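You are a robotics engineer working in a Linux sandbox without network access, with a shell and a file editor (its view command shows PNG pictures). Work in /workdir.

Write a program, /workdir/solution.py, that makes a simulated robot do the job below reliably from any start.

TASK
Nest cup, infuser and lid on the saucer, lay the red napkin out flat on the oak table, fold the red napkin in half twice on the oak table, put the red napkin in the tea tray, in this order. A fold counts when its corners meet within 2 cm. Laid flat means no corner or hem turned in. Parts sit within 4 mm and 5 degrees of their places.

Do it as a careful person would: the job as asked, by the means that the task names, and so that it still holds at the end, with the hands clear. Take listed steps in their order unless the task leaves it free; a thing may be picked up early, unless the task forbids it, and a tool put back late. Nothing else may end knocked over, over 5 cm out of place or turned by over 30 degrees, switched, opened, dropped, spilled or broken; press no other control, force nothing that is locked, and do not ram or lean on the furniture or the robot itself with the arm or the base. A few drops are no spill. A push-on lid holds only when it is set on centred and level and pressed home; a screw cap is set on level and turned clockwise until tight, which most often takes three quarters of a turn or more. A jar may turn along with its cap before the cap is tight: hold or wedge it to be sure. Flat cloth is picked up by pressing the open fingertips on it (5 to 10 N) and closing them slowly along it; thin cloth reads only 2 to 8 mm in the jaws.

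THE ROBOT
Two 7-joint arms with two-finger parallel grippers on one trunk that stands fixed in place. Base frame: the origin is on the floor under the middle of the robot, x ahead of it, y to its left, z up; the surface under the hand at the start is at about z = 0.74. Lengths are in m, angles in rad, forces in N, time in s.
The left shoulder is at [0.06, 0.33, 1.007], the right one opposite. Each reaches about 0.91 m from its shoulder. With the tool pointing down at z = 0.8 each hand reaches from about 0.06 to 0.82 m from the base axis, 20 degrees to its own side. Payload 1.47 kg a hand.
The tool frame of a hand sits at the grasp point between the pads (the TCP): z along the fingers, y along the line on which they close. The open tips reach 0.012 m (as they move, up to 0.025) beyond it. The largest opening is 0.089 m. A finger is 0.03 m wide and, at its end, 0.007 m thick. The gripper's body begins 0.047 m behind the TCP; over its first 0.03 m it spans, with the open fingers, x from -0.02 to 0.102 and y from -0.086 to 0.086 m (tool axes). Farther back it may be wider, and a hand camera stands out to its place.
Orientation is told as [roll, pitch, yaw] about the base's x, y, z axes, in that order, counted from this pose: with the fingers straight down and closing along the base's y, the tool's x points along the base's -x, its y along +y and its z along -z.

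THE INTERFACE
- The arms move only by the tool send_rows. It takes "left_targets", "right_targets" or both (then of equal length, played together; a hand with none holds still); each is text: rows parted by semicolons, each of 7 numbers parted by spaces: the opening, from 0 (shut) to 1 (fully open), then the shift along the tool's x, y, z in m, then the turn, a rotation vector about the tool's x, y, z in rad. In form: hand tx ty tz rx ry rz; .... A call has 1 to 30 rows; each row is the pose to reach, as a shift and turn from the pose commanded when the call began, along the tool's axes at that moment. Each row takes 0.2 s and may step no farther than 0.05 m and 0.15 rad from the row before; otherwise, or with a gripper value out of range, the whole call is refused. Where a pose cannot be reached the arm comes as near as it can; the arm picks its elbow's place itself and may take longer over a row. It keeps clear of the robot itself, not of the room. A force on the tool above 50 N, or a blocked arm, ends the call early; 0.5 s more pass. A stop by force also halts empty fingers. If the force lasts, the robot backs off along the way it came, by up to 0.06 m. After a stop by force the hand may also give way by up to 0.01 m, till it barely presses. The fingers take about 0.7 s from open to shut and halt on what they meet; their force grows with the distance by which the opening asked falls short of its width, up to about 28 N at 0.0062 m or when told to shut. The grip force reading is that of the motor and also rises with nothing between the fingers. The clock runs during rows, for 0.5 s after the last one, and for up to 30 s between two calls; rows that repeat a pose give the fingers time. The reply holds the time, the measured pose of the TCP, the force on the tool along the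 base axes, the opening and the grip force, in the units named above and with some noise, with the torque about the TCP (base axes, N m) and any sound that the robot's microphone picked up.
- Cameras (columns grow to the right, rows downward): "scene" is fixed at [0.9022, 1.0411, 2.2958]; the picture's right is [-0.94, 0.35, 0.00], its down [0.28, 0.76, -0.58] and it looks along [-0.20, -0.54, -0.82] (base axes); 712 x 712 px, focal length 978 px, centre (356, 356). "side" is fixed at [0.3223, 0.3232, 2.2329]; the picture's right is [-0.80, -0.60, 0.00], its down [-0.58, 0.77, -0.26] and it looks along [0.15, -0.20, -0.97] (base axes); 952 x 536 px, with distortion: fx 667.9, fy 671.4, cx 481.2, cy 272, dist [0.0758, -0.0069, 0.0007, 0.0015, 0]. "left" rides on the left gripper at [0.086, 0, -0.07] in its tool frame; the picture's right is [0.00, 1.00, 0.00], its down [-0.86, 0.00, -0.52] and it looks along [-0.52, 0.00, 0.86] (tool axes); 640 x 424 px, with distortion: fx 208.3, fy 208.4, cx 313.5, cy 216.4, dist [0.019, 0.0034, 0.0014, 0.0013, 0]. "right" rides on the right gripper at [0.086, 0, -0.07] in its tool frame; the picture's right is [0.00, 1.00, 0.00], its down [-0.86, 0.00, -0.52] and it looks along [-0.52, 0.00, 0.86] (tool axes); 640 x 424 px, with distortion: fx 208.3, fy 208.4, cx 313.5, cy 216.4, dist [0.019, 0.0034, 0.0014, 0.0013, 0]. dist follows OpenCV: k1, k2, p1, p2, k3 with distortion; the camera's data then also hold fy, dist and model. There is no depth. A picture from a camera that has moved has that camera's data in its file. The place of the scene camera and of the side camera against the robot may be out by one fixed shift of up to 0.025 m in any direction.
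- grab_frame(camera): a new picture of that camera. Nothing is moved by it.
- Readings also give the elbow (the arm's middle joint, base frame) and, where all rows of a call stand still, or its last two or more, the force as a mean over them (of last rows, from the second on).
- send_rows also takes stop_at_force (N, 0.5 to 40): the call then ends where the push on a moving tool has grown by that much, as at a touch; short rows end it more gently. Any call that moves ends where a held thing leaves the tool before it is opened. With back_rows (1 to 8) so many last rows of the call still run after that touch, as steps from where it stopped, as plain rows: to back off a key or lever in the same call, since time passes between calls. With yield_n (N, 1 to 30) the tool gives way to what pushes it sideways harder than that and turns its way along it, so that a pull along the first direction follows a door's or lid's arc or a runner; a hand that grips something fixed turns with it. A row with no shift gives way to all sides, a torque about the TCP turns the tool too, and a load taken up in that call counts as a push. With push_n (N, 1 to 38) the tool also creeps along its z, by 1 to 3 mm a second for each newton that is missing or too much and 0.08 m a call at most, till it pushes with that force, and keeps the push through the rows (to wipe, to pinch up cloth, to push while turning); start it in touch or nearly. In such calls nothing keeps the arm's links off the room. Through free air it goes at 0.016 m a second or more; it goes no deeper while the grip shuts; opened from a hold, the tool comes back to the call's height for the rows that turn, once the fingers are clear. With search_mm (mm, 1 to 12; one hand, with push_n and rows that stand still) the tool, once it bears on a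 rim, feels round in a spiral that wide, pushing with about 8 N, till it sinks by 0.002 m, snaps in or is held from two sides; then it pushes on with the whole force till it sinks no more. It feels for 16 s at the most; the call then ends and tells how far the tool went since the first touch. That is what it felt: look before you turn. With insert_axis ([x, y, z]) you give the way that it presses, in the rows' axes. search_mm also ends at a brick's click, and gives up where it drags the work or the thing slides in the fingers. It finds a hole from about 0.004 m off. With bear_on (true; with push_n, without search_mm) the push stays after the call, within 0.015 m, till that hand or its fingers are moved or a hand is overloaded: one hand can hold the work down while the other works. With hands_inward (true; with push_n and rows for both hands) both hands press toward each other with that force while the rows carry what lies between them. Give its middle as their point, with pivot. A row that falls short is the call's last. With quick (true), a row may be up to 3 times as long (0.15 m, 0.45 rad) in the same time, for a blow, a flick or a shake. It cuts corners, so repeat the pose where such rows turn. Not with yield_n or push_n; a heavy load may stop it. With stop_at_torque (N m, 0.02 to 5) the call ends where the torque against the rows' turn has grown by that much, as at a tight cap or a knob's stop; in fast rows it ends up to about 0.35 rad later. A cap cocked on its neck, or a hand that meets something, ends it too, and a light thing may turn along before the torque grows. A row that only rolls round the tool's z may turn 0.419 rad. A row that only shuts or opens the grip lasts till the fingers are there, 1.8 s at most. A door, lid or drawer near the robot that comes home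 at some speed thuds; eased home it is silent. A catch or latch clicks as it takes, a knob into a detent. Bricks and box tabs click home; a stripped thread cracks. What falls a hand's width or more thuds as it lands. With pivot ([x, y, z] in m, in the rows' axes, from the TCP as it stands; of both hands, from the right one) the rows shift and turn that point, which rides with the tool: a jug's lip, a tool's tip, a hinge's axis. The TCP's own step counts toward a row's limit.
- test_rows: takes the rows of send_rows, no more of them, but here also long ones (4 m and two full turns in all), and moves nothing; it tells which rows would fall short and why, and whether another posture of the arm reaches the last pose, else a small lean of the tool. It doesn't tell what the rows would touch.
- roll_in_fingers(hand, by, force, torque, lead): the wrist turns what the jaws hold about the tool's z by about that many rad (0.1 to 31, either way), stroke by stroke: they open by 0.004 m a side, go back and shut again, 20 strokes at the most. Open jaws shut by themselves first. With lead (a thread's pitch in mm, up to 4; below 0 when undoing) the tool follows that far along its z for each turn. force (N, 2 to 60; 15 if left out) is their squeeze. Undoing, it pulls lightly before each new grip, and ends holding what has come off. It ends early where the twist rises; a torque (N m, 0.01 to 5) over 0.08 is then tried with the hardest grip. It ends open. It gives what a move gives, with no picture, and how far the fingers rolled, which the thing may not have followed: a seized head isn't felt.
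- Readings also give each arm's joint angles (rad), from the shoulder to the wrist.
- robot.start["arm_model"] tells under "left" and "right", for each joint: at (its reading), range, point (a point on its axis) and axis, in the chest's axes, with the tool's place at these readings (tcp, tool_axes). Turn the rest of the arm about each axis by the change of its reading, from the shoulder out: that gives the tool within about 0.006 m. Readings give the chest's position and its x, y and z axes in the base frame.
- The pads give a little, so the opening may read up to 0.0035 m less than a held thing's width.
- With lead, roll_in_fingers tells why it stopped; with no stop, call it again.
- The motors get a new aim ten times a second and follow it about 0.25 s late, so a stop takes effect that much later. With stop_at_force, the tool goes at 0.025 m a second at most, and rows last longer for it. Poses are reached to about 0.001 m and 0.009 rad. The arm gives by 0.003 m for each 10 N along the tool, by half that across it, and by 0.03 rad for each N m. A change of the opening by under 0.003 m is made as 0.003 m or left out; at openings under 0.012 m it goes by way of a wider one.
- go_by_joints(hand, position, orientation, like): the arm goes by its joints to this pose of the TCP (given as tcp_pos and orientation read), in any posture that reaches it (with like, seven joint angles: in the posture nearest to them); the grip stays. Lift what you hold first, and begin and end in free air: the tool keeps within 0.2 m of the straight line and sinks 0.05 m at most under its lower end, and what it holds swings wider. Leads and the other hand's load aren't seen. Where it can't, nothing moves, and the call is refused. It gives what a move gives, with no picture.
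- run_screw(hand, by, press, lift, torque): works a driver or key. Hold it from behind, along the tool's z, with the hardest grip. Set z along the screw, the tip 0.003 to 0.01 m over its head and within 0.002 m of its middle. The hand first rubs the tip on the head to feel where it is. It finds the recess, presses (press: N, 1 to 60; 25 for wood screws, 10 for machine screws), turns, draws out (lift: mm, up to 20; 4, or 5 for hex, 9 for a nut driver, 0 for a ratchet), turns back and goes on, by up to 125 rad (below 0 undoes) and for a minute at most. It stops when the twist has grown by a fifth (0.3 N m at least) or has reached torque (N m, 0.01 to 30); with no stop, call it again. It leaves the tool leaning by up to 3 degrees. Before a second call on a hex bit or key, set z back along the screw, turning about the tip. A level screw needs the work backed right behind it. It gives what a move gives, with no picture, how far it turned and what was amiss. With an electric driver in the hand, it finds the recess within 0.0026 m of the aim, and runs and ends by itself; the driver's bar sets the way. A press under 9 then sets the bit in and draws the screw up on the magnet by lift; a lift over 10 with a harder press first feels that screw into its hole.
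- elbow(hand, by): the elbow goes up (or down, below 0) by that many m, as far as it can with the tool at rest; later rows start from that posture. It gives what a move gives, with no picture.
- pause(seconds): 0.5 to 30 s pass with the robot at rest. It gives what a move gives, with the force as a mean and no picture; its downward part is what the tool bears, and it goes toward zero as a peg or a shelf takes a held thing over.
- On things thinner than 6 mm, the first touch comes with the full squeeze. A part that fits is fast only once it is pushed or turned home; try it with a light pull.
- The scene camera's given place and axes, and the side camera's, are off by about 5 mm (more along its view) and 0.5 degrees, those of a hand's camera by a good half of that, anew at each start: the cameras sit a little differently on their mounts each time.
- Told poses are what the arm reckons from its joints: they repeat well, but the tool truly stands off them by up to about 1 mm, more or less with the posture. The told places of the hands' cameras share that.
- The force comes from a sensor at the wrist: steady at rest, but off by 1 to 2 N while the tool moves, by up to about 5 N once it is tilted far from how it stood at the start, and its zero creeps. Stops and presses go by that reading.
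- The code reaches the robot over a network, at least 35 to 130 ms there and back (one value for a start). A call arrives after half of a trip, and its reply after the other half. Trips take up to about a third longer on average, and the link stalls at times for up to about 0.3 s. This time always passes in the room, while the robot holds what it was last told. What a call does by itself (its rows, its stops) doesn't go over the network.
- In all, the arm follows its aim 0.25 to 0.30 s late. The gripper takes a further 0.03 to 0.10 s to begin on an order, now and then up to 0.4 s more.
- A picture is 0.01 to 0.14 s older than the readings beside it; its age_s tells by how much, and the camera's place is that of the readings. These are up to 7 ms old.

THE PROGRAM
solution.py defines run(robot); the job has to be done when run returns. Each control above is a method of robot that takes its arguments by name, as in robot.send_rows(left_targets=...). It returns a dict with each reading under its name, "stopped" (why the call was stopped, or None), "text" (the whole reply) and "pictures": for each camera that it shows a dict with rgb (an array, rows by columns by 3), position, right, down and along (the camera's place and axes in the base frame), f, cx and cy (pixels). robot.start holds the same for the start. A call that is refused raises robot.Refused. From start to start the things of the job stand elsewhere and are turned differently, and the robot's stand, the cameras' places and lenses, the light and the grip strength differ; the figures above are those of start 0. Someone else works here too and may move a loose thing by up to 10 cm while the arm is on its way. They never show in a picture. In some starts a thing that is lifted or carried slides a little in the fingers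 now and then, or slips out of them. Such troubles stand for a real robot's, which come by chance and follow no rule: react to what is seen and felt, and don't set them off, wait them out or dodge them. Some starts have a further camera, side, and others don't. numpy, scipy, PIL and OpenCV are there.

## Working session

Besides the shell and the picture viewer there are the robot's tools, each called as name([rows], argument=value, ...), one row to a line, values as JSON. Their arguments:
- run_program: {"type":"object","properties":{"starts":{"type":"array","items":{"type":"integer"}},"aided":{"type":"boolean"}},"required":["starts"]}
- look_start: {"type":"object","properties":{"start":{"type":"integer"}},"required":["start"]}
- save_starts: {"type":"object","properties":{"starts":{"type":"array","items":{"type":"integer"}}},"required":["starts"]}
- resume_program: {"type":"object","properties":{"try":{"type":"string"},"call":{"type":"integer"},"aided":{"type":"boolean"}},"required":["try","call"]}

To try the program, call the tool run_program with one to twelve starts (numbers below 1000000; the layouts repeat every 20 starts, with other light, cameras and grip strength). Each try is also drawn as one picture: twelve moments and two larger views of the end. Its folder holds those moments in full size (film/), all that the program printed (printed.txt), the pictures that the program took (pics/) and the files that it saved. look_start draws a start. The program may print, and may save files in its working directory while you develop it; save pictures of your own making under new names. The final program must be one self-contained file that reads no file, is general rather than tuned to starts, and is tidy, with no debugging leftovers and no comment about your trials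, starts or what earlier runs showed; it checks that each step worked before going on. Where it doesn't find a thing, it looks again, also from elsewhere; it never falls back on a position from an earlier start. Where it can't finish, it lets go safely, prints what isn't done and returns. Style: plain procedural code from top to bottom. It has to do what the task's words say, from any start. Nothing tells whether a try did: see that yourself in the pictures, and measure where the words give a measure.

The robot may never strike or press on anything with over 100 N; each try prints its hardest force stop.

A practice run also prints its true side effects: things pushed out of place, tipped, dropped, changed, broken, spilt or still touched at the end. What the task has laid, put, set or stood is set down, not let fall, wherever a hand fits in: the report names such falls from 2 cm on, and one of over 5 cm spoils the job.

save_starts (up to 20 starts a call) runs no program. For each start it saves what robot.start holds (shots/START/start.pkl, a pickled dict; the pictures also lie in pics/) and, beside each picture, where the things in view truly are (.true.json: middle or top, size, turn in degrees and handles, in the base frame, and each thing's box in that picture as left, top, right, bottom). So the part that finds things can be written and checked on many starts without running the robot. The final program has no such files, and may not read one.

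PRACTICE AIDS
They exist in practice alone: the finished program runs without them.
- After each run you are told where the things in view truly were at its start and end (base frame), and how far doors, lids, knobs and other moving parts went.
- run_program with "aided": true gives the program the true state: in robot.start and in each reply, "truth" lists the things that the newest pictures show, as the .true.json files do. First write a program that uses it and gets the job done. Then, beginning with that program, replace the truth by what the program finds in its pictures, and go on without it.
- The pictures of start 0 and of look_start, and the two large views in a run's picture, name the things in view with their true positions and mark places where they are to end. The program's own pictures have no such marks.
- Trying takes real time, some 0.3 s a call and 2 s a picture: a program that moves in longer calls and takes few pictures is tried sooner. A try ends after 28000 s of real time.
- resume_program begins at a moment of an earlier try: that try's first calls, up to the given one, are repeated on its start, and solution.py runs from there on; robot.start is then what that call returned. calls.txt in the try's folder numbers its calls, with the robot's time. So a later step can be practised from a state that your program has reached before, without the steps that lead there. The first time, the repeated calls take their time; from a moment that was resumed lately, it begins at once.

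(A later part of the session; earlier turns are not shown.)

```bash
cd /workdir && cat src/00_head.py src/10_move.py src/55_tea.py
```

```text
"""Nests a tea set on its saucer, then spreads a napkin, folds it twice and lays it in the tray."""
import numpy as np
import cv2
from scipy.optimize import least_squares
from scipy.spatial.transform import Rotation

HANDS = ('left', 'right')
OUTWARD = {'left': 1, 'right': -1}
SHOULDER = {'left': np.array([0.06, 0.33]), 'right': np.array([0.06, -0.33])}
DOWN = np.diag([-1.0, 1.0, -1.0])
UP = np.array([0.0, 0.0, 1.0])
WIDEST = 0.089
TIP = 0.0254
TABLE = 0.74
TRAY_FLOOR = TABLE + 0.006
TRAY_SIZE = np.array([0.46, 0.26])
SIDE = 0.333

# The robot, its last reply, the openings last asked for, and what has been measured so far.
S = {}


class Failed(Exception):
    """A step cannot be finished."""


# ---------------------------------------------------------------- moving

def wrap(angle):
    return (angle + np.pi) % (2 * np.pi) - np.pi


def unit(angle):
    return np.array([np.cos(angle), np.sin(angle)])


def heading(v):
    return np.arctan2(v[1], v[0])


def at(xy, z):
    return np.array([xy[0], xy[1], z])


def tool(yaw=np.pi, lean=(0.0, 0.0)):
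    """Tool axes: fingers down, turned by yaw, then leaning toward the level vector lean by its length."""
    return Rotation.from_rotvec([lean[1], -lean[0], 0]).as_matrix() @ Rotation.from_rotvec(yaw * UP).as_matrix() @ DOWN


def tip_reach(opening):
    """How far the fingertips stand out beyond the TCP."""
    return float(np.interp(opening, [0.3, 0.5, 0.7, 1.0], [TIP, 0.0236, 0.0207, 0.012]))


def pos(hand):
    return np.array(S['reply'][hand + '_tcp_pos'], float)


def axes(hand):
    return Rotation.from_euler('xyz', S['reply'][hand + '_orientation']).as_matrix() @ DOWN


def gap(hand):
    return S['reply'][hand + '_finger_gap']


def rows_text(hand, rows):
    p0, R0 = pos(hand), axes(hand)
    lines = ([g, *(R0.T @ (p - p0)), *Rotation.from_matrix(R0.T @ R).as_rotvec()] for p, R, g in rows)
    return '; '.join(' '.join('%.5f' % v for v in line) for line in lines)


def play(paths, **options):
    """Plays rows (place, axes, opening) of one hand or both. True if they ran to their end."""
    n = max(len(rows) for rows in paths.values())
    paths = {hand: rows + rows[-1:] * (n - len(rows)) for hand, rows in paths.items()}
    for i in range(0, n, 30):
        targets = {hand + '_targets': rows_text(hand, rows[i:i + 30]) for hand, rows in paths.items()}
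        reply = S['reply'] = S['robot'].send_rows(**targets, **options)
        for hand, rows in paths.items():
            S['opening'][hand] = rows[i:i + 30][-1][2]
        if reply['stopped'] or any('out of reach' in key for key in reply):
            log('   stop:', (reply['stopped'] or str([(k, v) for k, v in reply.items() if 'out of reach' in k]))[:170], {h: pos(h) for h in paths})  # dbg
            return False
    return True


def travel(ways, step=0.04, hold=0, opening=None, **options):
    """Takes the hands through their poses (place, axes) along straight lines, in step with each other."""
    rows = {hand: [(pos(hand), axes(hand), S['opening'][hand] if opening is None else opening)] for hand in ways}
    for poses in zip(*ways.values()):
        legs = {}
        for hand, (p1, R1) in zip(ways, poses):
            p0, R0, g = rows[hand][-1]
            legs[hand] = (p0, R0, g, p1 - p0, Rotation.from_matrix(R0.T @ R1).as_rotvec())
        n = int(max(max(np.linalg.norm(d) / step, np.linalg.norm(w) / 0.13) for *_, d, w in legs.values())) + 1
        for hand, (p0, R0, g, d, w) in legs.items():
            rows[hand] += [(p0 + d * k / n, R0 @ Rotation.from_rotvec(w * k / n).as_matrix(), g) for k in range(1, n + 1)]
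    return play({hand: r[1:] + r[-1:] * hold for hand, r in rows.items()}, **options)


def move(hand, *places, R=None, **options):
    return travel({hand: [(p, axes(hand) if R is None else R) for p in places]}, **options)


def grip(hands, *openings):
    return play({hand: [(pos(hand), axes(hand), g) for g in openings] for hand in hands})


def touch_down(hand, depth, force=3):
    """Lowers the hand by depth at the most. True if it met something."""
    move(hand, pos(hand) - depth * UP, step=0.004, stop_at_force=force)
    return bool(S['reply']['stopped'])


def jump(hand, p, R):
    """Goes to a pose through free air, ending with the elbow up. True if the arm got there."""
    side = 1 if hand == 'right' else -1
    swing = side * heading((p - 0.25 * R[:, 2])[:2] - SHOULDER[hand])
    yaw = heading([R[1, 1] - R[0, 0], -R[0, 1] - R[1, 0]])
    like = [swing, 0.3, 0, 1.7, 0, 1.2, wrap(swing + np.pi - side * yaw)]
    try:
        S['reply'] = S['robot'].go_by_joints(hand=hand, position=[float(v) for v in p], like=[float(v) for v in like],
                                             orientation=Rotation.from_matrix(R @ DOWN).as_euler('xyz').tolist())
    except S['robot'].Refused as e:
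        log('   jump refused', hand, p, yaw, str(e)[:80])  # dbg
        return False
    return np.linalg.norm(pos(hand) - p) < 0.01


def look(hand):
    """A picture of the hand's camera, with its place corrected."""
    pic = dict(S['robot'].grab_frame(camera=hand)['pictures'][hand])
    pic['position'] = pic['position'] + axes(hand) @ S['shift'][hand]
    save(hand, pic)  # dbg
    return pic

# ---------------------------------------------------------------- nesting the tea things

HEIGHT = {'saucer': 0.012, 'cup': 0.075, 'infuser': 0.063, 'lid': 0.031}
BASE = {'cup': 'saucer', 'infuser': 'cup', 'lid': 'infuser'}
NESTED_FOOT = {'saucer': TRAY_FLOOR, 'cup': 0.7497, 'infuser': 0.7726, 'lid': 0.8287}
# For each thing: the width that is gripped, the opening to come with, and the fingertips' height over its foot.
GRASP = {'cup': (0.057, 0.9, 0.050), 'infuser': (0.057, 0.9, 0.054), 'lid': (0.017, 0.5, 0.021)}


def find_in_tray(name):
    """Looks over the tray, from one place after another, till the thing shows standing. Its middle, or None."""
    for view in TRAY_VIEWS:
        go('right', np.array(view), tool())
        pic = look('right')
        S['places'] = {other: find_round(pic, other, S['tray'], 0.36, TRAY_FLOOR, 0.002) for other in HEIGHT}
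        log('find', name, S['places'][name])  # dbg
        if S['places'][name][1] > 0.45:
            return S['places'][name][0]


def find_near(pic, name, xy, foot, reach, least=0.3):
    """A thing's middle from close by, or None."""
    xy, score = find_round(pic, name, xy, reach, foot, 0.0015)
    if score > 0.3:
        xy, score = find_round(pic, name, xy, 0.005, foot, 0.0006)
    log('   near', name, xy, '%.2f' % score)  # dbg
    return xy if score > least else None


def free_yaw(name, xy):
    """The hand's turn that leaves the open fingers the most room."""
    others = [p for other, (p, score) in S['places'].items()
              if other not in (name, 'saucer') and score > 0.45 and np.linalg.norm(p - xy) > 0.04]

    def merit(yaw):
        fingers = [xy + side * 0.045 * unit(yaw + np.pi / 2) for side in (-1, 1)]
        room = min([np.linalg.norm(f - p) for f in fingers for p in others] + [0.08])
        return room - 0.005 * abs(yaw - np.pi)

    return max(np.pi + np.linspace(-1.4, 1.4, 15), key=merit)


def pick(name, xy, foot):
    """Grips a tea thing from above and lifts it a little. True if it is in the hand."""
    width, opening, tips = GRASP[name]
    yaw = free_yaw(name, xy)
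    R, z = tool(yaw), foot + tips + tip_reach(width / WIDEST)
    hover = max(foot + HEIGHT[name], TRAY_FLOOR + HEIGHT['cup']) + 0.05
    go('right', at(xy, max(hover, 0.93)), R)
    move('right', at(xy + 0.02 * unit(yaw), hover), opening=opening)
    for _ in range(4):
        seen = find_near(look('right'), name, xy, foot, 0.13)
        if seen is None:
            return False
        moved, xy = np.linalg.norm(seen - xy), seen
        if moved < 0.012:
            break
        move('right', at(xy + 0.02 * unit(yaw), hover))
    move('right', at(xy, hover), at(xy, foot + HEIGHT[name] + 0.04))
    clear = move('right', at(xy, z), step=0.005, stop_at_force=4)
    seen = find_near(look('right'), name, xy, foot, 0.03) if clear else None
    if seen is None or np.linalg.norm(seen - xy) > 0.008:
        move('right', at(xy, hover))
        return False
    if np.linalg.norm(seen - xy) > 0.001:
        move('right', at(seen, z))
    touch = width / WIDEST
    grip(['right'], touch + 0.1, touch + 0.04, touch - 0.02, 0.0)
    log('gripped', name, gap('right'))  # dbg
    if abs(gap('right') - width) < 0.007 and move('right', pos('right') + 0.02 * UP, step=0.01):
        return True
    grip(['right'], opening)
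    move('right', at(pos('right'), hover))
    return False


def find_held(pic, name, held):
    """Where the held thing's foot is, counted from the TCP. It may have slid from where it was taken to be."""
    tries = [(*find_round(pic, name, pos('right'), 0.006, (pos('right') + held)[2] + dz, 0.0008, False), dz) for dz in np.arange(-0.012, 0.0041, 0.001)]
    xy, score, dz = max(tries, key=lambda t: t[1])
    log('   held', name, (xy - pos('right')[:2]) * 1000, 'dz %.0f' % (dz * 1000), '%.2f' % score)  # dbg
    return at(xy - pos('right')[:2], held[2] + dz) if score > 0.35 else held


def carry_low(name, held, goal):
    """Carries the held thing to a place, no higher than it must to clear the tray's rim and the other things."""
    things = [(p, TRAY_FLOOR + HEIGHT[other]) for other, (p, score) in S['places'].items() if other != name and score > 0.45]
    things.append((S['stack'], NESTED_FOOT[BASE[name]] + HEIGHT[BASE[name]]))
    clear = lambda xy: max([TRAY_FLOOR + 0.016] + [top for p, top in things if np.linalg.norm(p - xy) < 0.09]) + 0.016
    way = np.linspace(pos('right')[:2], goal, int(np.linalg.norm(goal - pos('right')[:2]) / 0.018) + 2)
    move('right', *(at(xy, clear(xy) - held[2]) for xy in way), step=0.02)
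    return gap('right') > GRASP[name][0] - 0.007


def let_go(name):
    touch = GRASP[name][0] / WIDEST
    grip(['right'], touch - 0.02, touch + 0.04, touch + 0.1, GRASP[name][1])
    move('right', pos('right') + 0.05 * UP, step=0.015)


def set_on(name, correction, home):
    """Sets the held thing on its base and lets go. If it does not go on, it is stood back at home."""
    base, (width, _, tips) = BASE[name], GRASP[name]
    held = -(tips + tip_reach(width / WIDEST)) * UP
    rim = NESTED_FOOT[base] + HEIGHT[base]
    back = -axes('right')[:2, 0] * 0.055
    for _ in range(4):
        if not carry_low(name, held, S['stack'] + back):
            return
        pic = look('right')
        seen = find_near(pic, base, S['stack'], NESTED_FOOT[base], 0.13)
        if seen is None:
            move('right', pos('right') + 0.08 * UP)
            seen = find_near(look('right'), base, S['stack'], NESTED_FOOT[base], 0.13)
        if seen is None:
            continue
        moved, S['stack'] = np.linalg.norm(seen - S['stack']), seen
        if moved < 0.012:
            held = find_held(pic, name, held)
            move('right', at(S['stack'] + correction, rim + 0.012) - held, step=0.012)
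            move('right', at(S['stack'] + correction, NESTED_FOOT[name] - 0.014) - held, step=0.004, stop_at_force=4)
            log('down', name, 'high %.4f' % ((pos('right') + held)[2] - NESTED_FOOT[name]), S['reply']['right_wrist_force'], gap('right'))  # dbg
            if (pos('right') + held)[2] < NESTED_FOOT[name] + 0.006:
                return let_go(name)
            break
    if carry_low(name, held, home):
        move('right', at(home, TRAY_FLOOR - 0.014) - held, step=0.004, stop_at_force=4)
        let_go(name)


def nest(name):
    """Puts a tea thing on its base, and looks from above whether it sits centred."""
    xy, foot, correction = find_in_tray(name), TRAY_FLOOR, np.zeros(2)
    home = xy
    for _ in range(8):
        if xy is None:
            raise Failed('the %s is not found standing' % name)
        if pick(name, xy, foot):
            set_on(name, correction, home)
        move('right', at(pos('right'), 0.93), at(S['stack'] - axes('right')[:2, 0] * 0.06, 0.93), opening=1.0)
        xy, foot = find_near(look('right'), name, S['stack'], NESTED_FOOT[name], 0.012, 0.7), NESTED_FOOT[name]
        if xy is None:
            xy, foot = find_in_tray(name), TRAY_FLOOR
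        elif np.linalg.norm(xy - S['stack']) > 0.0026:
            correction = correction + 0.7 * (S['stack'] - xy)
        else:
            return
    raise Failed('the %s does not sit centred on the %s' % (name, BASE[name]))


def nest_tea():
    S['stack'] = find_in_tray('saucer')
    if S['stack'] is None:
        raise Failed('the saucer is not found')
    for name in BASE:
        nest(name)


def locate_stack():
    """Looks where the tray and the nested things stand now. True if the lid shows on top of them."""
    park('left')
    locate_tray()
    for back in (0.06, 0.02, 0.1):
        move('right', at(S['stack'] - [back, 0], 1.02), at(S['stack'] - [back, 0], 0.95), R=tool(), opening=1.0)
        seen = find_near(look('right'), 'lid', S['stack'], NESTED_FOOT['lid'], 0.12, 0.55)
        if seen is not None:
            S['stack'] = seen
            break
    park('right')
    return seen is not None
```

```bash
cd /workdir && cat src/30_see_tea.py src/20_cam.py src/dbg.py; cat exp/w3.py
```

```text
# ---------------------------------------------------------------- seeing the tea things

# For each round thing: its circles as (radius, height over its foot).
CIRCLES = {
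    'saucer': [(0.055, 0.012), (0.023, 0.012)],
    'cup': [(0.0282, 0.075), (0.024, 0.075)],
    'infuser': [(0.0282, 0.063), (0.0218, 0.063)],
    'lid': [(0.0287, 0.011), (0.008, 0.031)],
}


def edge_field(top, res):
    """Direction of the edges in a top view, as a doubled angle of length up to 1."""
    smooth = cv2.GaussianBlur(top.astype(np.float32), (0, 0), 0.8)
    g = cv2.Sobel(smooth, cv2.CV_32F, 0, 1) / 8 + 1j * cv2.Sobel(smooth, cv2.CV_32F, 1, 0) / 8
    floor = 0.02 * (smooth.sum(-1) / 3 + 30) * (res / 0.001) ** 0.5
    return (g * g).sum(-1) / ((np.abs(g) ** 2).sum(-1) + 3 * floor ** 2)


def spread(image, radius, res, width, turns=0):
    """Mean of an image over a ring round each pixel, weighted by the ring's direction if turns is 2."""
    n = int((radius + 2 * width) / res) + 1
    i, j = np.mgrid[-n:n + 1, -n:n + 1] * res
    w = np.exp(-0.5 * ((np.hypot(i, j) - radius) / width) ** 2)
    k = w * np.exp(1j * turns * np.arctan2(j, i)) / w.sum()
    out = cv2.filter2D(np.float32(image.real), -1, np.float32(k.real))
    return out + cv2.filter2D(np.float32(image.imag), -1, np.float32(k.imag)) if turns else out


def find_round(pic, name, around, reach, foot, res, by_colour=True):
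    """Middle (x, y) of a tea thing that stands at the height foot, and how well it shows (0 to 1)."""
    n = int(2 * (reach + 0.07) / res) + 1
    corner = np.asarray(around[:2]) - (n - 1) / 2 * res
    score = np.zeros((n, n), np.float32)
    for (radius, height), share in zip(CIRCLES[name], (0.7, 0.3) if name in ('saucer', 'lid') else (0.5, 0.5)):
        top = topview(pic, corner, (n, n), res, foot + height)
        score += share * spread(edge_field(top, res), radius, res, max(0.0007, 0.6 * res), 2)
    top = topview(pic, corner, (n, n), res, foot + CIRCLES[name][0][1]).astype(np.float32) + 4
    green = (top[..., 1] - top[..., 0]) / (top[..., 1] + top[..., 0])
    blue = top[..., 2] / top.max(-1)
    light = top.sum(-1) / 3
    ring = lambda image, radius: spread(image, radius, res, 0.002)
    if name == 'saucer':
        fits = (ring(blue, 0.042) > 0.6) & (ring(light, 0.042) > 1.25 * ring(light, 0.064))
    elif name == 'infuser':
        fits = (ring(blue, 0.022) > 0.66) & (ring(green, 0.022) < 0.025)
    else:
        hollow = ring(light, 0.018) < 0.8 * ring(light, 0.0265)
        fits = (ring(green, 0.022) > 0.02) & (hollow if name == 'cup' else ~hollow)
    i, j = np.mgrid[:n, :n] - (n - 1) / 2
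    best = np.where((fits | (not by_colour)) & (np.hypot(i, j) * res <= reach), score, 0)
    i, j = np.unravel_index(best.argmax(), best.shape)
    if best[i, j] <= 0:
        return np.asarray(around[:2], float), 0.0
    near = np.maximum(score[i - 2:i + 3, j - 2:j + 3] - 0.8 * score[i, j], 0)
    shift = (np.mgrid[-2:3, -2:3] * near).sum((1, 2)) / near.sum()
    return corner + (np.array([i, j]) + shift) * res, float(score[i, j])


FINGERTIP = np.array([0.0142, 0.0482, 0.0115])


def camera_shift(pic, p, R):
    """How far a hand's camera sits off its told place (tool axes), from the open fingertips over the bare table."""
    tips = [p + R @ (FINGERTIP * [1, side, 1]) for side in (-1, 1)]
    grey = pic['rgb'][..., 0].astype(np.float32)
    seen = []
    for u, v in project(pic, tips)[0].round().astype(int):
        patch = cv2.resize(grey[v - 25:v + 26, u - 35:u + 36], None, fx=5, fy=5, interpolation=cv2.INTER_CUBIC)
        dark = patch < (np.percentile(patch, 5) + np.median(patch[:25])) / 2
        _, label = cv2.connectedComponents(np.uint8(dark))
        if not label[-1].any():
            return None
        dark = label == np.bincount(label[-1][label[-1] > 0]).argmax()
        row = np.argmax(dark.sum(1) > 25)
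        if row < 10 or row > 200 or not 45 < dark[row + 15].sum() < 115:
            return None
        seen.append([u - 35 + (np.nonzero(dark[row + 15])[0].mean() + 0.5) / 5 - 0.5, v - 25 + row / 5 - 0.5])
    miss = lambda t: (project(dict(pic, position=pic['position'] + R @ t), tips)[0] - seen).ravel()
    fit = least_squares(miss, np.zeros(3), x_scale=0.001)
    return fit.x if np.abs(fit.fun).max() < 1.5 and np.linalg.norm(fit.x) < 0.015 else None

# ---------------------------------------------------------------- cameras

def project(pic, pts):
    """Pixels of points given in the base frame, and their depth."""
    d = np.asarray(pts, float) - pic['position']
    z = d @ pic['along']
    zs = np.maximum(z, 1e-3)
    x, y = d @ pic['right'] / zs, d @ pic['down'] / zs
    k1, k2, p1, p2, k3 = pic.get('dist', np.zeros(5))
    r2 = np.minimum(x * x + y * y, 9.0)
    k = 1 + r2 * (k1 + r2 * (k2 + r2 * k3))
    u = (x * k + 2 * p1 * x * y + p2 * (r2 + 2 * x * x)) * pic['f'] + pic['cx']
    v = (y * k + p1 * (r2 + 2 * y * y) + 2 * p2 * x * y) * pic.get('fy', pic['f']) + pic['cy']
    return np.stack([u, v], -1), z


def topview(pic, corner, size, res, z, image=None):
    """The picture as a map of the level plane at z: rows run along x, columns along y."""
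    X, Y = np.meshgrid(corner[0] + res * np.arange(size[0]), corner[1] + res * np.arange(size[1]), indexing='ij')
    uv, depth = project(pic, np.stack([X, Y, np.full_like(X, z)], -1))
    uv = uv.astype(np.float32)
    uv[depth < 0.01] = -10
    return cv2.remap(pic['rgb'] if image is None else image, uv[..., 0], uv[..., 1], cv2.INTER_LINEAR)
import time, pickle
T0 = time.time()
np.set_printoptions(precision=4, suppress=True, linewidth=220)
def log(*a):
    with open('log.txt', 'a') as f:
        print('%6.1f %4.0f' % (S['reply']['time'], time.time() - T0), *a, file=f)
def save(hand, pic):
    S['n'] = S.get('n', 0) + 1
    with open('shots.txt', 'a') as f:
        print(S['n'], hand, S['reply']['time'], *S['shift'][hand], file=f)
def truth(name, cam='scene'):
    for t in S['robot'].grab_frame(camera=cam).get('truth', []):
        if name in t['name'] and 'centre' in t: return t
def true_log(name, cam, tag=''):
    if 'truth' not in S['robot'].start: return
    t = truth(name, cam)
    if t: log('   TRUE', tag, name, {k: v for k, v in t.items() if k in ('centre', 'tilt', 'foot_top_z', 'own_corners', 'lies_open', 'top_z')})
    return t

def show(v, text=''):
    t = true_log('napkin', 'scene')
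    im = np.uint8(np.clip(v['top'] - 8, 0, 255))[::-1, ::-1].copy(); n = im.shape[0]
    P = lambda p: (int(round(n - 1 - (p[1] - v['corner'][1]) / RES)), int(round(n - 1 - (p[0] - v['corner'][0]) / RES)))
    for p in v['outline'][::3]: im[P(p)[1], P(p)[0]] = (0, 0, 255)
    for p in (t['own_corners'] if t else ()): cv2.circle(im, P(p), 6, (0, 255, 255), 2)
    for k in v.get('tips', ()):
        cv2.line(im, P(k['at']), P(k['at'] + 0.02 * k['in']), (0, 255, 0) if k['match'] > 0.75 else (255, 0, 255) if 'known' in k else (0, 0, 0), 2)
        q = P(k['at'] - 0.018 * k['in']); cv2.putText(im, '%d' % (k['match'] * 100), (q[0] - 12, q[1] + 5), 0, 0.6, (0, 0, 0), 2)
    c = P((v['outline'].min(0) + v['outline'].max(0)) / 2); h = 220
    im = np.pad(im, ((h, h), (h, h), (0, 0)))[c[1]:c[1] + 2 * h, c[0]:c[0] + 2 * h].copy()
    S['v'] = S.get('v', 0) + 1
    cv2.putText(im, '%d t%.0f A%.2f %s %s' % (S['v'], S['reply']['time'], v['area'] / SIDE ** 2, t and t['lies_open'], text), (3, 432), 0, 0.7, (255, 255, 255), 2)
    cv2.imwrite('v%02d.jpg' % S['v'], im[:, :, ::-1])
import os
def ticket(name):
    for k in range(100):
        try:
            os.mkdir('/tmp/tk_%s_%d' % (name, k)); return k
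        except FileExistsError: pass
def setup(robot, edge=0.54, lane=0.25, stack=(0.49, -0.45), tray=(0.481, -0.357, 23)):
    begin(robot); S.update(edge=edge, lane=lane, stack=np.array(stack), tray=np.array(tray[:2])); S['tray way'] = unit(np.radians(tray[2]))
    for h in HANDS:
        if gap(h) < 0.012: S['opening'][h] = 0.0
def tc(cam='scene'):
    return np.array(truth('napkin', cam)['own_corners'])

import traceback
def guarded(f, *a):
    try:
        return f(*a)
    except Failed as e:
        print('FAILED', e); log('FAILED', e)
    except Exception as e:
        print('CRASH', repr(e)[:100]); log(traceback.format_exc())

FILM = []
def snap(hands, tag):
    if not S.get('snap'): return
    for hand in hands:
        pic = S['robot'].grab_frame(camera=hand)['pictures'][hand]
        u, v = project(pic, (pos(hand) + axes(hand) @ [0.014, 0, TIP])[None])[0][0].astype(int)
        im = pic['rgb'][max(v - 70, 0):v + 40, u - 90:u + 90, ::-1].copy()
        cv2.putText(im, '%s %s %.0f' % (hand[0], tag, S['reply']['time']), (2, 10), 0, 0.35, (255, 255, 255), 1)
        FILM.append(im); cv2.imwrite('f%03d_%s.png' % (len(FILM), tag), im)

def pairs(c):
    d = np.linalg.norm(c[:, None] - c, axis=-1)
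    return np.round(1000 * np.sort(d[np.triu_indices(4, 1)]))
def note(tag, seen=None):
    if 'truth' not in S['robot'].start: return
    middle, along, across = S['frame']
    loc = lambda p: np.round(1000 * (np.asarray(p)[..., :2] - middle) @ np.array([along, across]).T).astype(int)
    c = tc()
    if tag == 'start' and 'top' in S:
        T, B = (k[np.argsort(c[k, :2] @ along)] for k in (S['top'][:2], S['top'][2:])); S['order'] = [B[0], T[0], T[1], B[1]]
    elif tag == 'start' or 'order' not in S: S['order'] = np.argsort(c[:, :2] @ along + np.sign((c[:, :2] - middle) @ along) * 10 + c[:, 2] * 20)
    c = c[S['order']]
    log('RES', tag, 'a', loc(c)[:, 0], 's', loc(c)[:, 1], 'z', np.round(1000 * (c[:, 2] - TABLE)).astype(int), 'max', int(pairs(c)[-1]),
        *([None if seen[h] is None else loc(seen[h]) for h in HANDS] if seen else ['tip', loc(fingertips('left')), gap('left'), gap('right')]))
def mark_top():
    if 'truth' in S['robot'].start: S['top'] = np.argsort(tc()[:, 0])

def true_pairs():
    return pairs(tc()) if 'truth' in S['robot'].start else ''
def dbg_stop():
    return time.time() - T0 > S.get('cap', 1e9)
def dbg_view(view):
    pickle.dump(({k: view[k] for k in ('outline', 'area', 'middle', 'tips', 'corner')}, S['folds'], S.get('fold side'), S['stack'], S['tray'], S['tray way']), open('view%02d.pkl' % S['v'], 'wb'))
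def show_close(v, seen):
    im = np.uint8(np.clip(v['top'] - 8, 0, 255))[::-1, ::-1].copy(); n = im.shape[0]
    im = cv2.resize(im, None, fx=3, fy=3, interpolation=cv2.INTER_CUBIC)
    P = lambda p: (int(round(3 * (n - 0.5 - (p[1] - v['corner'][1]) / RES))), int(round(3 * (n - 0.5 - (p[0] - v['corner'][0]) / RES))))
    for p in v['outline'][::2]: cv2.circle(im, P(p), 1, (0, 0, 255), -1)
    if 'truth' in S['robot'].start:
        for p in tc(): cv2.circle(im, P(p), 5, (0, 255, 255), 1)
    for k, p in enumerate(seen): cv2.drawMarker(im, P(p), (0, 255, 0) if k == 0 else (255, 0, 0), cv2.MARKER_CROSS, 10, 1)
    S['c'] = S.get('c', 0) + 1
    im = im[n * 3 // 2 - 150:n * 3 // 2 + 150, n * 3 // 2 - 150:n * 3 // 2 + 150].copy()
    cv2.putText(im, 't%.0f' % S['reply']['time'], (3, 292), 0, 0.6, (255, 255, 255), 2)
    cv2.imwrite('c%02d.jpg' % S['c'], im[:, :, ::-1])

whole = run
def run(robot):
    S['cap'] = 1750
    guarded(whole, robot)
```

```bash
cd /workdir && cat src/60_cloth.py src/65_flatten.py
```

```text
# ---------------------------------------------------------------- handling cloth

# Balls (x, y, z in tool axes, radius) that cover a hand and its wrist.
HAND_BALLS = np.array([[0, 0, 0, 0.03], [0, 0.05, -0.07, 0.04], [0, -0.05, -0.07, 0.04], [0.075, 0, -0.075, 0.04],
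                       [0, 0, -0.13, 0.06], [0, 0, -0.2, 0.06], [0, 0, -0.27, 0.08]])
HOVER = np.array([0.035, 0.0, 0.08])
PINCH = 0.4
SKIM = 0.033


def in_reach(hand, p, R, margin=0.0):
    """Whether the arm is long enough for a pose."""
    arm = p - 0.247 * R[:, 2] - at(SHOULDER[hand], 1.007)
    axial = arm @ R[:, 2]
    return np.hypot(np.sqrt(arm @ arm - axial ** 2) - 0.076, axial) < 0.635 - margin


def wrist_turn(hand, xy, yaw):
    """How far a hand with this yaw is turned from the middle of its wrist's range."""
    return wrap(yaw - np.pi - heading(xy[:2] - SHOULDER[hand]))


def balls(p, R):
    return np.c_[p + HAND_BALLS[:, :3] @ R.T, HAND_BALLS[:, 3]]


def room(a, b):
    return (np.linalg.norm(a[:, None, :3] - b[:, :3], axis=-1) - a[:, None, 3] - b[:, 3]).min()


def tea_room(p, R):
    return room(balls(p, R), np.array([[*S['stack'], z, r] for z, r in ((0.76, 0.045), (0.80, 0.035), (0.83, 0.035))]))


def tips_at(hand, tip, yaw, tilt=0.0):
    """The pose with the low edge of the shut fingertips at a place, leaning outward if the reach needs it."""
    out = unit(heading(tip[:2] - SHOULDER[hand]))
    for lean in np.arange(0, 1.3, 0.02):
        R = tool(yaw, unit(yaw) * tilt + out * lean)
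        p = tip - R @ [0.014 * np.sign(tilt), 0, TIP]
        if in_reach(hand, p, R, 0.008):
            break
    return p + 0.01 * np.sin(lean) * UP, R


def fingertips(hand):
    return pos(hand) + axes(hand) @ [0.014 * np.sign(S['tilt'][hand]), 0, TIP]


def yaw_of(hand):
    R = axes(hand)
    return heading([R[1, 1] - R[0, 0], -R[0, 1] - R[1, 0]])


def lead(ways, step=0.025, **options):
    """Takes the shut fingertips through places (x, y, z, yaw). True if the hands got there with what they hold."""
    poses = {}
    for hand, way in ways.items():
        way = np.array([[*fingertips(hand), yaw_of(hand)], *way])
        way[:, 3] = [wrist_turn(hand, w, w[3]) for w in way]
        fine = np.concatenate([np.linspace(a, b, 3)[1:] for a, b in zip(way, way[1:])])
        poses[hand] = [tips_at(hand, w[:3], w[3] + np.pi + heading(w[:2] - SHOULDER[hand]), S['tilt'][hand]) for w in fine]
    return travel(poses, step=step, **options)


def stands(hand, xy, yaw, tilt):
    """Whether a hand can put its fingertips on the table there. Its pose, or None."""
    R = tool(yaw, unit(yaw) * tilt)
    p = at(xy, ground(xy)) - R @ [0.014 * np.sign(tilt), 0, TIP]
    if abs(wrist_turn(hand, xy, yaw)) < 2.5 and in_reach(hand, p + 0.02 * UP, R, 0.004):
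        wrist = p - R @ (HOVER + 0.247 * UP)
        if min(tea_room(p, R) - 0.01, tea_room(p - R @ HOVER, R), abs(tray_room(xy) + 0.006) - 0.045, np.hypot(*wrist[:2]) - 0.2) > 0:
            return p, R


def pinches(hand, xy, ridge, cost=0.0, goal=None, turn=0.0):
    """The ways in which a hand can pinch up a ridge at xy, and, if given, set it down turned at goal."""
    ways = []
    for yaw in heading(ridge) + np.array([0, np.pi]):
        for tilt in (0, -0.2, -0.35, 0.2, -0.5, 0.35, -0.65):
            pose = stands(hand, xy, yaw, tilt)
            if pose:
                twist = abs(wrist_turn(hand, xy, yaw))
                misfit = goal is not None and not (stands(hand, goal, yaw + turn, tilt) and abs(wrist_turn(hand, xy, yaw) + turn) < 3.1)
                ways.append({'cost': cost + 0.5 * abs(tilt) + 0.08 * twist + 0.6 * misfit, 'pose': pose, 'xy': xy, 'yaw': yaw, 'tilt': tilt})
    return ways


def keep_apart(left, right):
    """Whether the hands, and the arms as seen from above, keep clear of each other at two poses."""
    arms = [np.linspace(SHOULDER[hand], (p - 0.247 * R[:, 2])[:2], 12) for hand, (p, R) in zip(HANDS, (left, right))]
    return (np.linalg.norm(arms[0][:, None] - arms[1], axis=-1).min() > 0.13
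            and all(room(*(balls(p - R @ back, R) for p, R in (left, right))) > 0.02 for back in (HOVER, 0 * HOVER)))


def pinch_pair(left, right):
    """The best two of the hands' pinches that keep clear of each other, or None."""
    pairs = sorted(((a, b) for a in left for b in right), key=lambda pair: pair[0]['cost'] + pair[1]['cost'])
    return next(({'left': a, 'right': b} for a, b in pairs if keep_apart(a['pose'], b['pose'])), None)


def holds(hand):
    return gap(hand) > 0.001


def hover(hand, grasp, back=HOVER):
    """Brings the hand over a pinch, with the place in its camera's view."""
    p, R = grasp['pose']
    p = p - R @ back
    if pos(hand)[2] > 0.9:
        go(hand, *tips_at(hand, at(p, 0.91), grasp['yaw'], grasp['tilt']))
    S['tilt'][hand] = grasp['tilt']
    return move(hand, p, R=R, opening=PINCH)


def roll_torque(hand):
    return axes(hand)[:, 0] @ S['reply'][hand + '_ft_torque']


def press(poses, opening):
    """Presses the open fingertips evenly on the cloth."""
    rise = (tip_reach(opening) - TIP + 0.003) * UP
    travel({hand: [(p + rise + 0.03 * UP, R), (p + rise, R)] for hand, (p, R) in poses.items()}, step=0.02, opening=opening)
    S['unloaded'] = {hand: roll_torque(hand) for hand in poses}
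    play({hand: [(pos(hand), axes(hand), opening)] * 5 for hand in poses}, push_n=7)
    balance(list(poses))


def balance(hands):
    """Rolls the pressing hands till both fingers of each bear the same."""
    for _ in range(3):
        uneven = {hand: roll_torque(hand) - S['unloaded'][hand] for hand in hands}
        log('   uneven', np.round(list(uneven.values()), 2))  # dbg
        if max(map(abs, uneven.values())) < 0.045:
            return
        give = 0.025 + 0.00005 / (S['opening'][hands[0]] * WIDEST / 2 + 0.0035) ** 2
        play({hand: [(pos(hand), axes(hand) @ Rotation.from_rotvec([give * torque, 0, 0]).as_matrix(), S['opening'][hand])] * 3
              for hand, torque in uneven.items()}, push_n=7)


def pinch(hands, drift=np.zeros(2)):
    """Draws the pressed fingertips slowly together along the cloth, the hands moving by drift meanwhile. True if every hand holds cloth."""
    start = max(S['opening'][hand] for hand in hands)
    openings = [*np.linspace(start, 0.1, round((start - 0.1) / 0.06) + 1), 0, 0]
    play({hand: [(pos(hand) + at(drift, 0) * (1 - max(g, 0.1) / start), axes(hand), g) for g in openings] for hand in hands}, push_n=7)
    travel({hand: [(pos(hand) + 0.012 * UP, axes(hand))] for hand in hands}, step=0.006)
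    log('   pinched', [gap(h) for h in hands])  # dbg
    return all(holds(hand) for hand in hands)


def lift_off(hands):
    """Takes the open hands up from the cloth."""
    lead({hand: [(*fingertips(hand)[:2], z, yaw_of(hand)) for z in (fingertips(hand)[2] + 0.02, max(fingertips(hand)[2] + 0.03, 0.9))]
          for hand in hands}, step=0.04)


def unpinch(hands):
    """Opens the hands on the table under a light push, so that the fingers draw their ridges out flat again."""
    lead({hand: [(*fingertips(hand)[:2], ground(fingertips(hand)) + 0.003, yaw_of(hand))] for hand in hands}, step=0.01)
    rows = {}
    for hand in hands:
        held = S['held'].pop(hand, {})
        width = held.get('opening', PINCH) + 0.08
        openings = np.r_[[0] * 4, np.linspace(0.08, width, round(width / 0.06))]
        spreads = np.clip(openings / width - 0.3, 0, 1) * 0.004 * (len(hands) == 2)
        flap, end = (held.get(key, 0) * at(unit(heading(axes(hand)[:, k])), 0) for key, k in (('flap', 1), ('end', 0)))
        rows[hand] = [(pos(hand) + flap * g * WIDEST / 2 + end * s, axes(hand), g) for g, s in zip(openings, spreads)]
        if 'kind' in held:
            S['released'].append(((fingertips(hand) + flap * 0.05)[:2], held['kind']))
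    snap(hands, 'down')  # dbg
    play(rows, push_n=6)
    snap(hands, 'open')  # dbg
    lift_off(hands)


def put_down():
    """Lays whatever the hands hold on the table, drawn out, and lets go."""
    for hand in HANDS:
        if S['opening'][hand] < 0.05 and not holds(hand):
            S['held'].pop(hand, None)
            grip([hand], PINCH)
            lift_off([hand])
            park(hand)
    hands = [hand for hand in HANDS if S['opening'][hand] < 0.05]
    if len(hands) == 1 and fingertips(hands[0])[2] > 0.85:
        lay_in_line(hands[0])
    elif hands and min(fingertips(hand)[2] for hand in hands) > 0.79:
        ahead = at([max(0.0, 0.5 - min(fingertips(hand)[0] for hand in hands)), 0], 0)
        lead({hand: [(*(fingertips(hand) + ahead), yaw_of(hand))] for hand in hands})
    if hands:
        unpinch(hands)


def skim(hand, goal, yaw):
    """Lowers the hand straight down and draws the cloth along the table for the last bit, which keeps its hem out."""
    lead({hand: [(*fingertips(hand)[:2], TABLE + 0.006, yaw), (*goal, TABLE + 0.005, yaw)]}, step=0.008)


def lay_in_line(hand):
    """Lets the napkin hang from one hand and lays it out at full length, toward the robot's right."""
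    far, near = np.array([0.70, S['lane'] + 0.07 * OUTWARD[hand]]), np.array([0.35, S['lane'] - 0.1])
    start = fingertips(hand)[:2]
    yaw = np.pi + heading(near - SHOULDER[hand]) + np.clip(wrist_turn(hand, start, yaw_of(hand)), -1.5, 1.5)
    rise = [(*start, 1.0, yaw_of(hand))]
    if tray_room(start) < 0:
        start = start + 0.06 * unit(heading(start - S['stack']))
        rise = [(*start, z, yaw_of(hand)) for z in (0.95, 1.35)] + [(0.45, S['tray side'] + 0.12, 1.35, yaw)]
    lead({hand: rise + [(*far, 1.17, yaw)]}, step=0.04, hold=2)
    if lead({hand: [(*(near + SKIM * unit(heading(far - near))), TABLE + 0.04, yaw)]}, step=0.03):
        skim(hand, near, yaw)
    S['napkin'] = (far + near) / 2


def napkin_hand():
    """The hand that works the napkin alone: the left one on the table, the right one over the tray."""
    return 'left' if tray_room(S['napkin']) > 0 else 'right'


def look_down(xy, height, reach):
    """Maps the cloth round a place from a height above it."""
    hand = napkin_hand()
    if pos(hand)[2] < 0.95 and height > 0.2:
        move(hand, at(pos(hand), 1.0))
    park(HANDS[hand == 'left'])
    lean = np.clip(1.5 * (xy[0] - 0.3), 0, 0.22)
    R = tool(np.pi, (lean, 0))
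    p = at(xy + [(0.22 - lean) * height, 0], TABLE + height) - R @ [0.086, 0, -0.07]
    while tea_room(p, R) < 0.025:
        p[2] += 0.01
    while not in_reach(hand, p, R):
        p[:2] -= 0.01 * unit(heading(p[:2] - SHOULDER[hand]))
    go(hand, p, R)
    return map_cloth(look(hand), xy, reach)


def look_at_napkin():
    """Maps the whole napkin and finds its tips."""
    height = 0.32 if S['folds'] == 2 else 0.44
    for attempt in range(9):
        view = look_down(S['napkin'], height, 0.36)
        if view is None:
            S['napkin'] = np.array([(0.45, 0.68)[attempt % 2], (S['edge'] - 0.2, 0.0, -0.25, -0.45)[attempt // 2 % 4]])
            height = 0.44
            continue
        S['napkin'] = (view['outline'].min(0) + view['outline'].max(0)) / 2
        if view['whole'] or attempt > 2:
            view['tips'] = find_tips(view)
            for xy, kind in S['released']:
                tip = min(view['tips'], key=lambda t: np.linalg.norm(t['at'] - xy), default=None)
                if tip and np.linalg.norm(tip['at'] - xy) < 0.04 and tip['match'] < TRUE_CORNER:
                    tip.update(kind=kind, known=True)
            show(view)  # dbg
            return view
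        height = 0.50
    raise Failed('the napkin is not found')


def pinch_tips(tips, grasps):
    """Pinches tips of the napkin, after a close look that they are still there."""
    aims = {}
    S['tried'] += [tip['at'] for tip in tips.values()]
    for hand, tip in sorted(tips.items(), reverse=True):
        if not hover(hand, grasps[hand]):
            return False
        view = map_cloth(look(hand), tip['at'], 0.12)
        near = [t for t in find_tips(view) if np.linalg.norm(t['at'] - tip['at']) < 0.025] if view else []
        seen = max(near, key=lambda t: t['match'] - 10 * np.linalg.norm(t['at'] - tip['at']), default=tip)
        log('   close look', hand, len(near), (seen['at'] - tip['at']) * 1000, '%.2f %.2f' % (tip['match'], seen['match']))  # dbg
        if not near and (view is None or tip['match'] > TRUE_CORNER or sample(view, 'mask', grasps[hand]['xy'][None])[0] < 0.5):
            return False
        p, R = grasps[hand]['pose']
        aims[hand] = (p + at(seen['at'] - tip['at'], 0), R)
        if len(aims) < len(tips):
            move(hand, aims[hand][0] + 0.035 * UP)
    S['held'] = {hand: dict(grasps[hand], kind=tip['kind']) if is_corner(tip) else grasps[hand] for hand, tip in tips.items()}
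    S['released'] = []
    press(aims, PINCH)
    if not pinch(list(aims)):
        return False
    S['tried'] = []
    return True


def is_corner(tip):
    return tip['match'] > TRUE_CORNER or 'known' in tip

# ---------------------------------------------------------------- laying the napkin flat

NEAR_HEM = 0.30
INSET, FLAP = 0.013, 0.034
# Strokes (x, z) of the hands. Drawn over the table's near edge, a hem that is turned under comes out again.
OVER_THE_EDGE = [(0.19, 1.08), (0.19, 0.94), (0.30, 0.91), (0.50, 0.795)]
TOWARD_THE_ROBOT = [(0.71, 1.08), (0.70, 1.04), (0.62, 1.005), (0.43, 0.80)]


def choose_lane():
    """y of the middle of the free strip of table on which the napkin is worked."""
    way = S['tray way']
    sides = np.linspace(-0.5, 0.5, 21)
    tray = np.array([S['tray'] + a * TRAY_SIZE[0] * way + b * TRAY_SIZE[1] * np.array([-way[1], way[0]]) for a in sides for b in sides])
    S['tray side'] = tray[tray[:, 0] < 0.72, 1].max()
    S['lane'] = min(max(0.1, S['tray side'] + 0.25), (S['tray side'] + S['edge']) / 2)
    S['napkin'] = np.array([0.58, S['lane']])


def flat_corners(view):
    """The napkin's corners (near right, far right, far left, near left) if it lies flat, else None."""
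    _, along, _ = oblong(view)
    if len(view['tips']) < 4 or view['area'] < 0.97 * SIDE ** 2:
        return None
    ways = sorted((unit(heading(along) + np.pi / 4 + k * np.pi / 2) for k in range(4)), key=heading)
    corners = np.array([max((tip['at'] for tip in view['tips']), key=lambda xy: xy @ way) for way in ways])
    sides = np.roll(corners, -1, 0) - corners
    lengths = np.linalg.norm(sides, axis=1)
    out = np.max([(view['outline'] - c) @ [s[1], -s[0]] / max(n, RES) for c, s, n in zip(corners, sides, lengths)], axis=0)
    log('   flat?', lengths, 'area %.4f' % view['area'], 'out %.4f %.4f' % (out.min(), out.max()), [round(t['match'], 2) for t in view['tips']])  # dbg
    if lengths.min() > SIDE - 0.011 and np.abs(out).max() < 0.011:
        return corners


def tip_worth(tip):
    failures = sum(np.linalg.norm(tip['at'] - xy) < 0.02 for xy in S['tried'])
    return tip['match'] + is_corner(tip) + 0.3 * max(0.0, 1.9 - tip['angle']) - 0.8 * failures


def neighbours(a, b):
    """Whether two tips are true corners with one hem between them: their checks then differ."""
    return is_corner(a) and is_corner(b) and (a['kind'] - b['kind']) % 2 == 1


def tip_pinches(hand, tip, toward, goal=None, then=None):
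    """The ways to pinch a tip. The cloth rises best along its weave; the ridge should point toward the other hand."""
    if tip['match'] > TRUE_CORNER:
        u, v = sorted((unit(heading(tip['in']) + s * np.pi / 4) for s in (-1, 1)), key=lambda hem: -(hem @ toward))
        options = [(INSET * u + FLAP * v, u, -v, 0.0, INSET), (FLAP * u + INSET * v, v, -u, 0.6, FLAP + 0.017)]
    else:
        u = unit(heading(tip['in']) + np.clip(wrap(heading(toward) - heading(tip['in'])), -0.8, 0.8))
        options = [(0.028 * tip['in'], unit(tip['weave'] + k * np.pi / 2), -tip['in'], 0.2, 0.035) for k in (0, 1)]
        options += [(0.026 * tip['in'], tip['in'], np.zeros(2), 0.0 if tip['angle'] < 1.1 else 0.5, 0.03)]
    turn = 0.0 if then is None else wrap(heading(then) - heading(u))
    return [dict(way, turn=turn, inset=inset, flap=np.sign(flap @ way['pose'][1][:2, 1]), end=np.sign(-offset @ way['pose'][1][:2, 0]))
            for offset, ridge, flap, cost, inset in options for way in pinches(hand, tip['at'] + offset, ridge, cost, goal, turn)]


def stroke_of(view, left, right):
    """The way along x in which the hands lead the napkin with its face up, and the x at which they end."""
    across = left['at'] - right['at']
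    if (view['middle'] - right['at']) @ [across[1], -across[0]] > 0:
        return -1, NEAR_HEM + 0.035
    return 1, NEAR_HEM + SIDE - 0.045


def choose_tips(view):
    """The two tips that are best to lift the napkin by, and the pinches for them (None if out of reach)."""
    options = []
    heap = view['area'] < 0.8 * SIDE ** 2
    tips = sorted(view['tips'], key=tip_worth)[-6:]
    for a in tips:
        for b in tips:
            apart = a['at'] - b['at']
            diagonal = heap and is_corner(a) and is_corner(b) and not neighbours(a, b)
            if (0.12 if heap else 0.24) < np.linalg.norm(apart) < SIDE + 0.012 and apart[1] > -0.3 * abs(apart[0]) and not diagonal:
                way, end = stroke_of(view, a, b)
                grasps = pinch_pair(*(tip_pinches(hand, tip, -side * apart, np.array([end, S['lane'] + side * 0.15]), [0, -side])
                                      for hand, tip, side in (('left', a, 1), ('right', b, -1))))
                worth = tip_worth(a) + tip_worth(b) + min(np.linalg.norm(apart), 0.3)
                if heap:
                    worth += neighbours(a, b) * (3 if grasps else 1) + 0.5 * apart[1]
                else:
                    worth += 3 * way - 2.5 * (apart[1] > abs(apart[0])) * S['unturned']
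                if grasps:
                    worth += 0.6 - 0.5 * (grasps['left']['cost'] + grasps['right']['cost'])
                if grasps or (view['area'] < 0.45 * SIDE ** 2 and b['at'][0] > 0.5):
                    options.append((worth, a, b, grasps))
    if not options:
        return None, tips[-1], None
    left, right, grasps = max(options, key=lambda option: option[0])[1:]
    apart = left['at'] - right['at']
    S['unturned'] = not heap and apart[1] > abs(apart[0])
    return left, right, grasps


def drag(tip):
    """The left hand draws the napkin by a tip to where the right hand reaches it."""
    goal = np.array([0.38, S['lane'] - 0.11])
    ways = [way for side in (-1, 1) for way in tip_pinches('left', tip, unit(heading(tip['in']) + side * 0.7))]
    grasp = min(ways, key=lambda way: way['cost'], default=None)
    if grasp is None:
        raise Failed('the napkin is out of reach')
    if pinch_tips({'left': tip}, {'left': grasp}):
        start = fingertips('left')[:2]
        if np.linalg.norm(start - goal) > 0.2:
            turn = wrap(heading(start - goal) - heading(tip['in']))
            yaw = np.pi + heading(goal - SHOULDER['left']) + np.clip(wrist_turn('left', goal, grasp['yaw']) + turn, -2.4, 2.4)
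            lead({'left': [(*start, TABLE + 0.05, grasp['yaw']), (*(goal + SKIM * unit(heading(start - goal))), TABLE + 0.04, yaw)]})
            skim('left', goal, yaw)
            S['napkin'] = goal + [0.14, 0.11]
        else:
            lay_in_line('left')
    put_down()


def shake_out(view, ways=(), thickest=WIDEST):
    """Lifts the napkin by one corner, if it can by one that points one of these ways, so that it falls open, and lays it out."""
    hand = napkin_hand()
    inner = {'at': view['middle'], 'in': unit(0), 'match': 0.0, 'angle': np.pi, 'weave': 0.0}
    loose = lambda tip: any((tip['at'] - view['middle']) @ way > 0.1 and tip['in'] @ way < -0.8 for way in ways)
    options = [(tip_worth(tip) + 2 * loose(tip) - way['cost'], tip, way) for tip in view['tips'] + [inner]
               for side in (-1, 1) for way in tip_pinches(hand, tip, unit(heading(tip['in']) + side * 0.7))]
    if not options:
        raise Failed('the napkin is out of reach')
    _, tip, grasp = max(options, key=lambda option: option[0])
    log('shake', hand, tip['at'], round(tip['match'], 2))  # dbg
    if pinch_tips({hand: tip}, {hand: grasp}) and gap(hand) < thickest:
        S['folds'] = 0
        lay_in_line(hand)
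    put_down()


def spread_and_lay(view, left, right, grasps):
    """Lifts the napkin by two tips, draws them apart and lays it down in one long stroke."""
    if not pinch_tips({'left': left, 'right': right}, grasps):
        return put_down()
    way, end = stroke_of(view, left, right)
    yaws = {}
    for hand, grasp in grasps.items():
        spot = np.array([0.5, S['lane'] + OUTWARD[hand] * 0.15])
        yaws[hand] = np.pi + heading(spot - SHOULDER[hand]) + np.clip(wrist_turn(hand, spot, grasp['yaw']) + grasp['turn'], -2.5, 2.5)
    places = lambda half, *steps: {hand: [(x, S['lane'] + OUTWARD[hand] * half, z, yaws[hand]) for x, z in steps] for hand in HANDS}
    half = np.linalg.norm(fingertips('left') - fingertips('right')) / 2
    full = (SIDE - grasps['left']['inset'] - grasps['right']['inset']) / 2 - 0.001
    if half > full - 0.006 or (neighbours(left, right) and view['area'] < 0.8 * SIDE ** 2):
        half = full = max(full, min(half, 0.152))
    log('   lay', 'way', way, 'half %.3f' % half, [(round(wrap(g['yaw']), 1), g['tilt'], round(g['turn'], 1), round(g['inset'], 3)) for g in grasps.values()])  # dbg
    if not (lead({hand: [(*fingertips(hand)[:2], 0.9, grasps[hand]['yaw'])] for hand in HANDS}, step=0.04)
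            and lead(places(half, (0.44, 1.09)), step=0.04)):
        return put_down()
    if half < full:
        half = full if lead(places(full, (0.44, 1.09)), step=0.002, stop_at_force=2) else (fingertips('left') - fingertips('right'))[1] / 2 - 0.005
        log('   taut %.3f' % (2 * half), gap('left'), gap('right'))  # dbg
    stroke = OVER_THE_EDGE if way > 0 else TOWARD_THE_ROBOT
    if all(holds(hand) for hand in HANDS) and lead(places(half, (0.44, 1.09), stroke[0]), step=0.03, hold=3):
        snap(HANDS, 'hang')  # dbg
        if lead(places(half, *stroke[1:], (end - way * 0.03, TABLE + 0.036))):
            lead(places(half, (end - way * SKIM, TABLE + 0.005), (end, TABLE + 0.004)), step=0.008)
    S['napkin'] = np.array([0.48, S['lane']])
    put_down()


def spread_further(view):
    """One step toward a flat napkin: by two tips if both hands reach them, else by one."""
    if napkin_hand() == 'right':
        return shake_out(view)
    left, right, grasps = choose_tips(view)
    log('pair' if grasps else 'drag', *[(t['at'], round(t['match'], 2), int(t['kind'])) for t in (left, right) if t])  # dbg
    if grasps:
        spread_and_lay(view, left, right, grasps)
    else:
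        drag(right)
```

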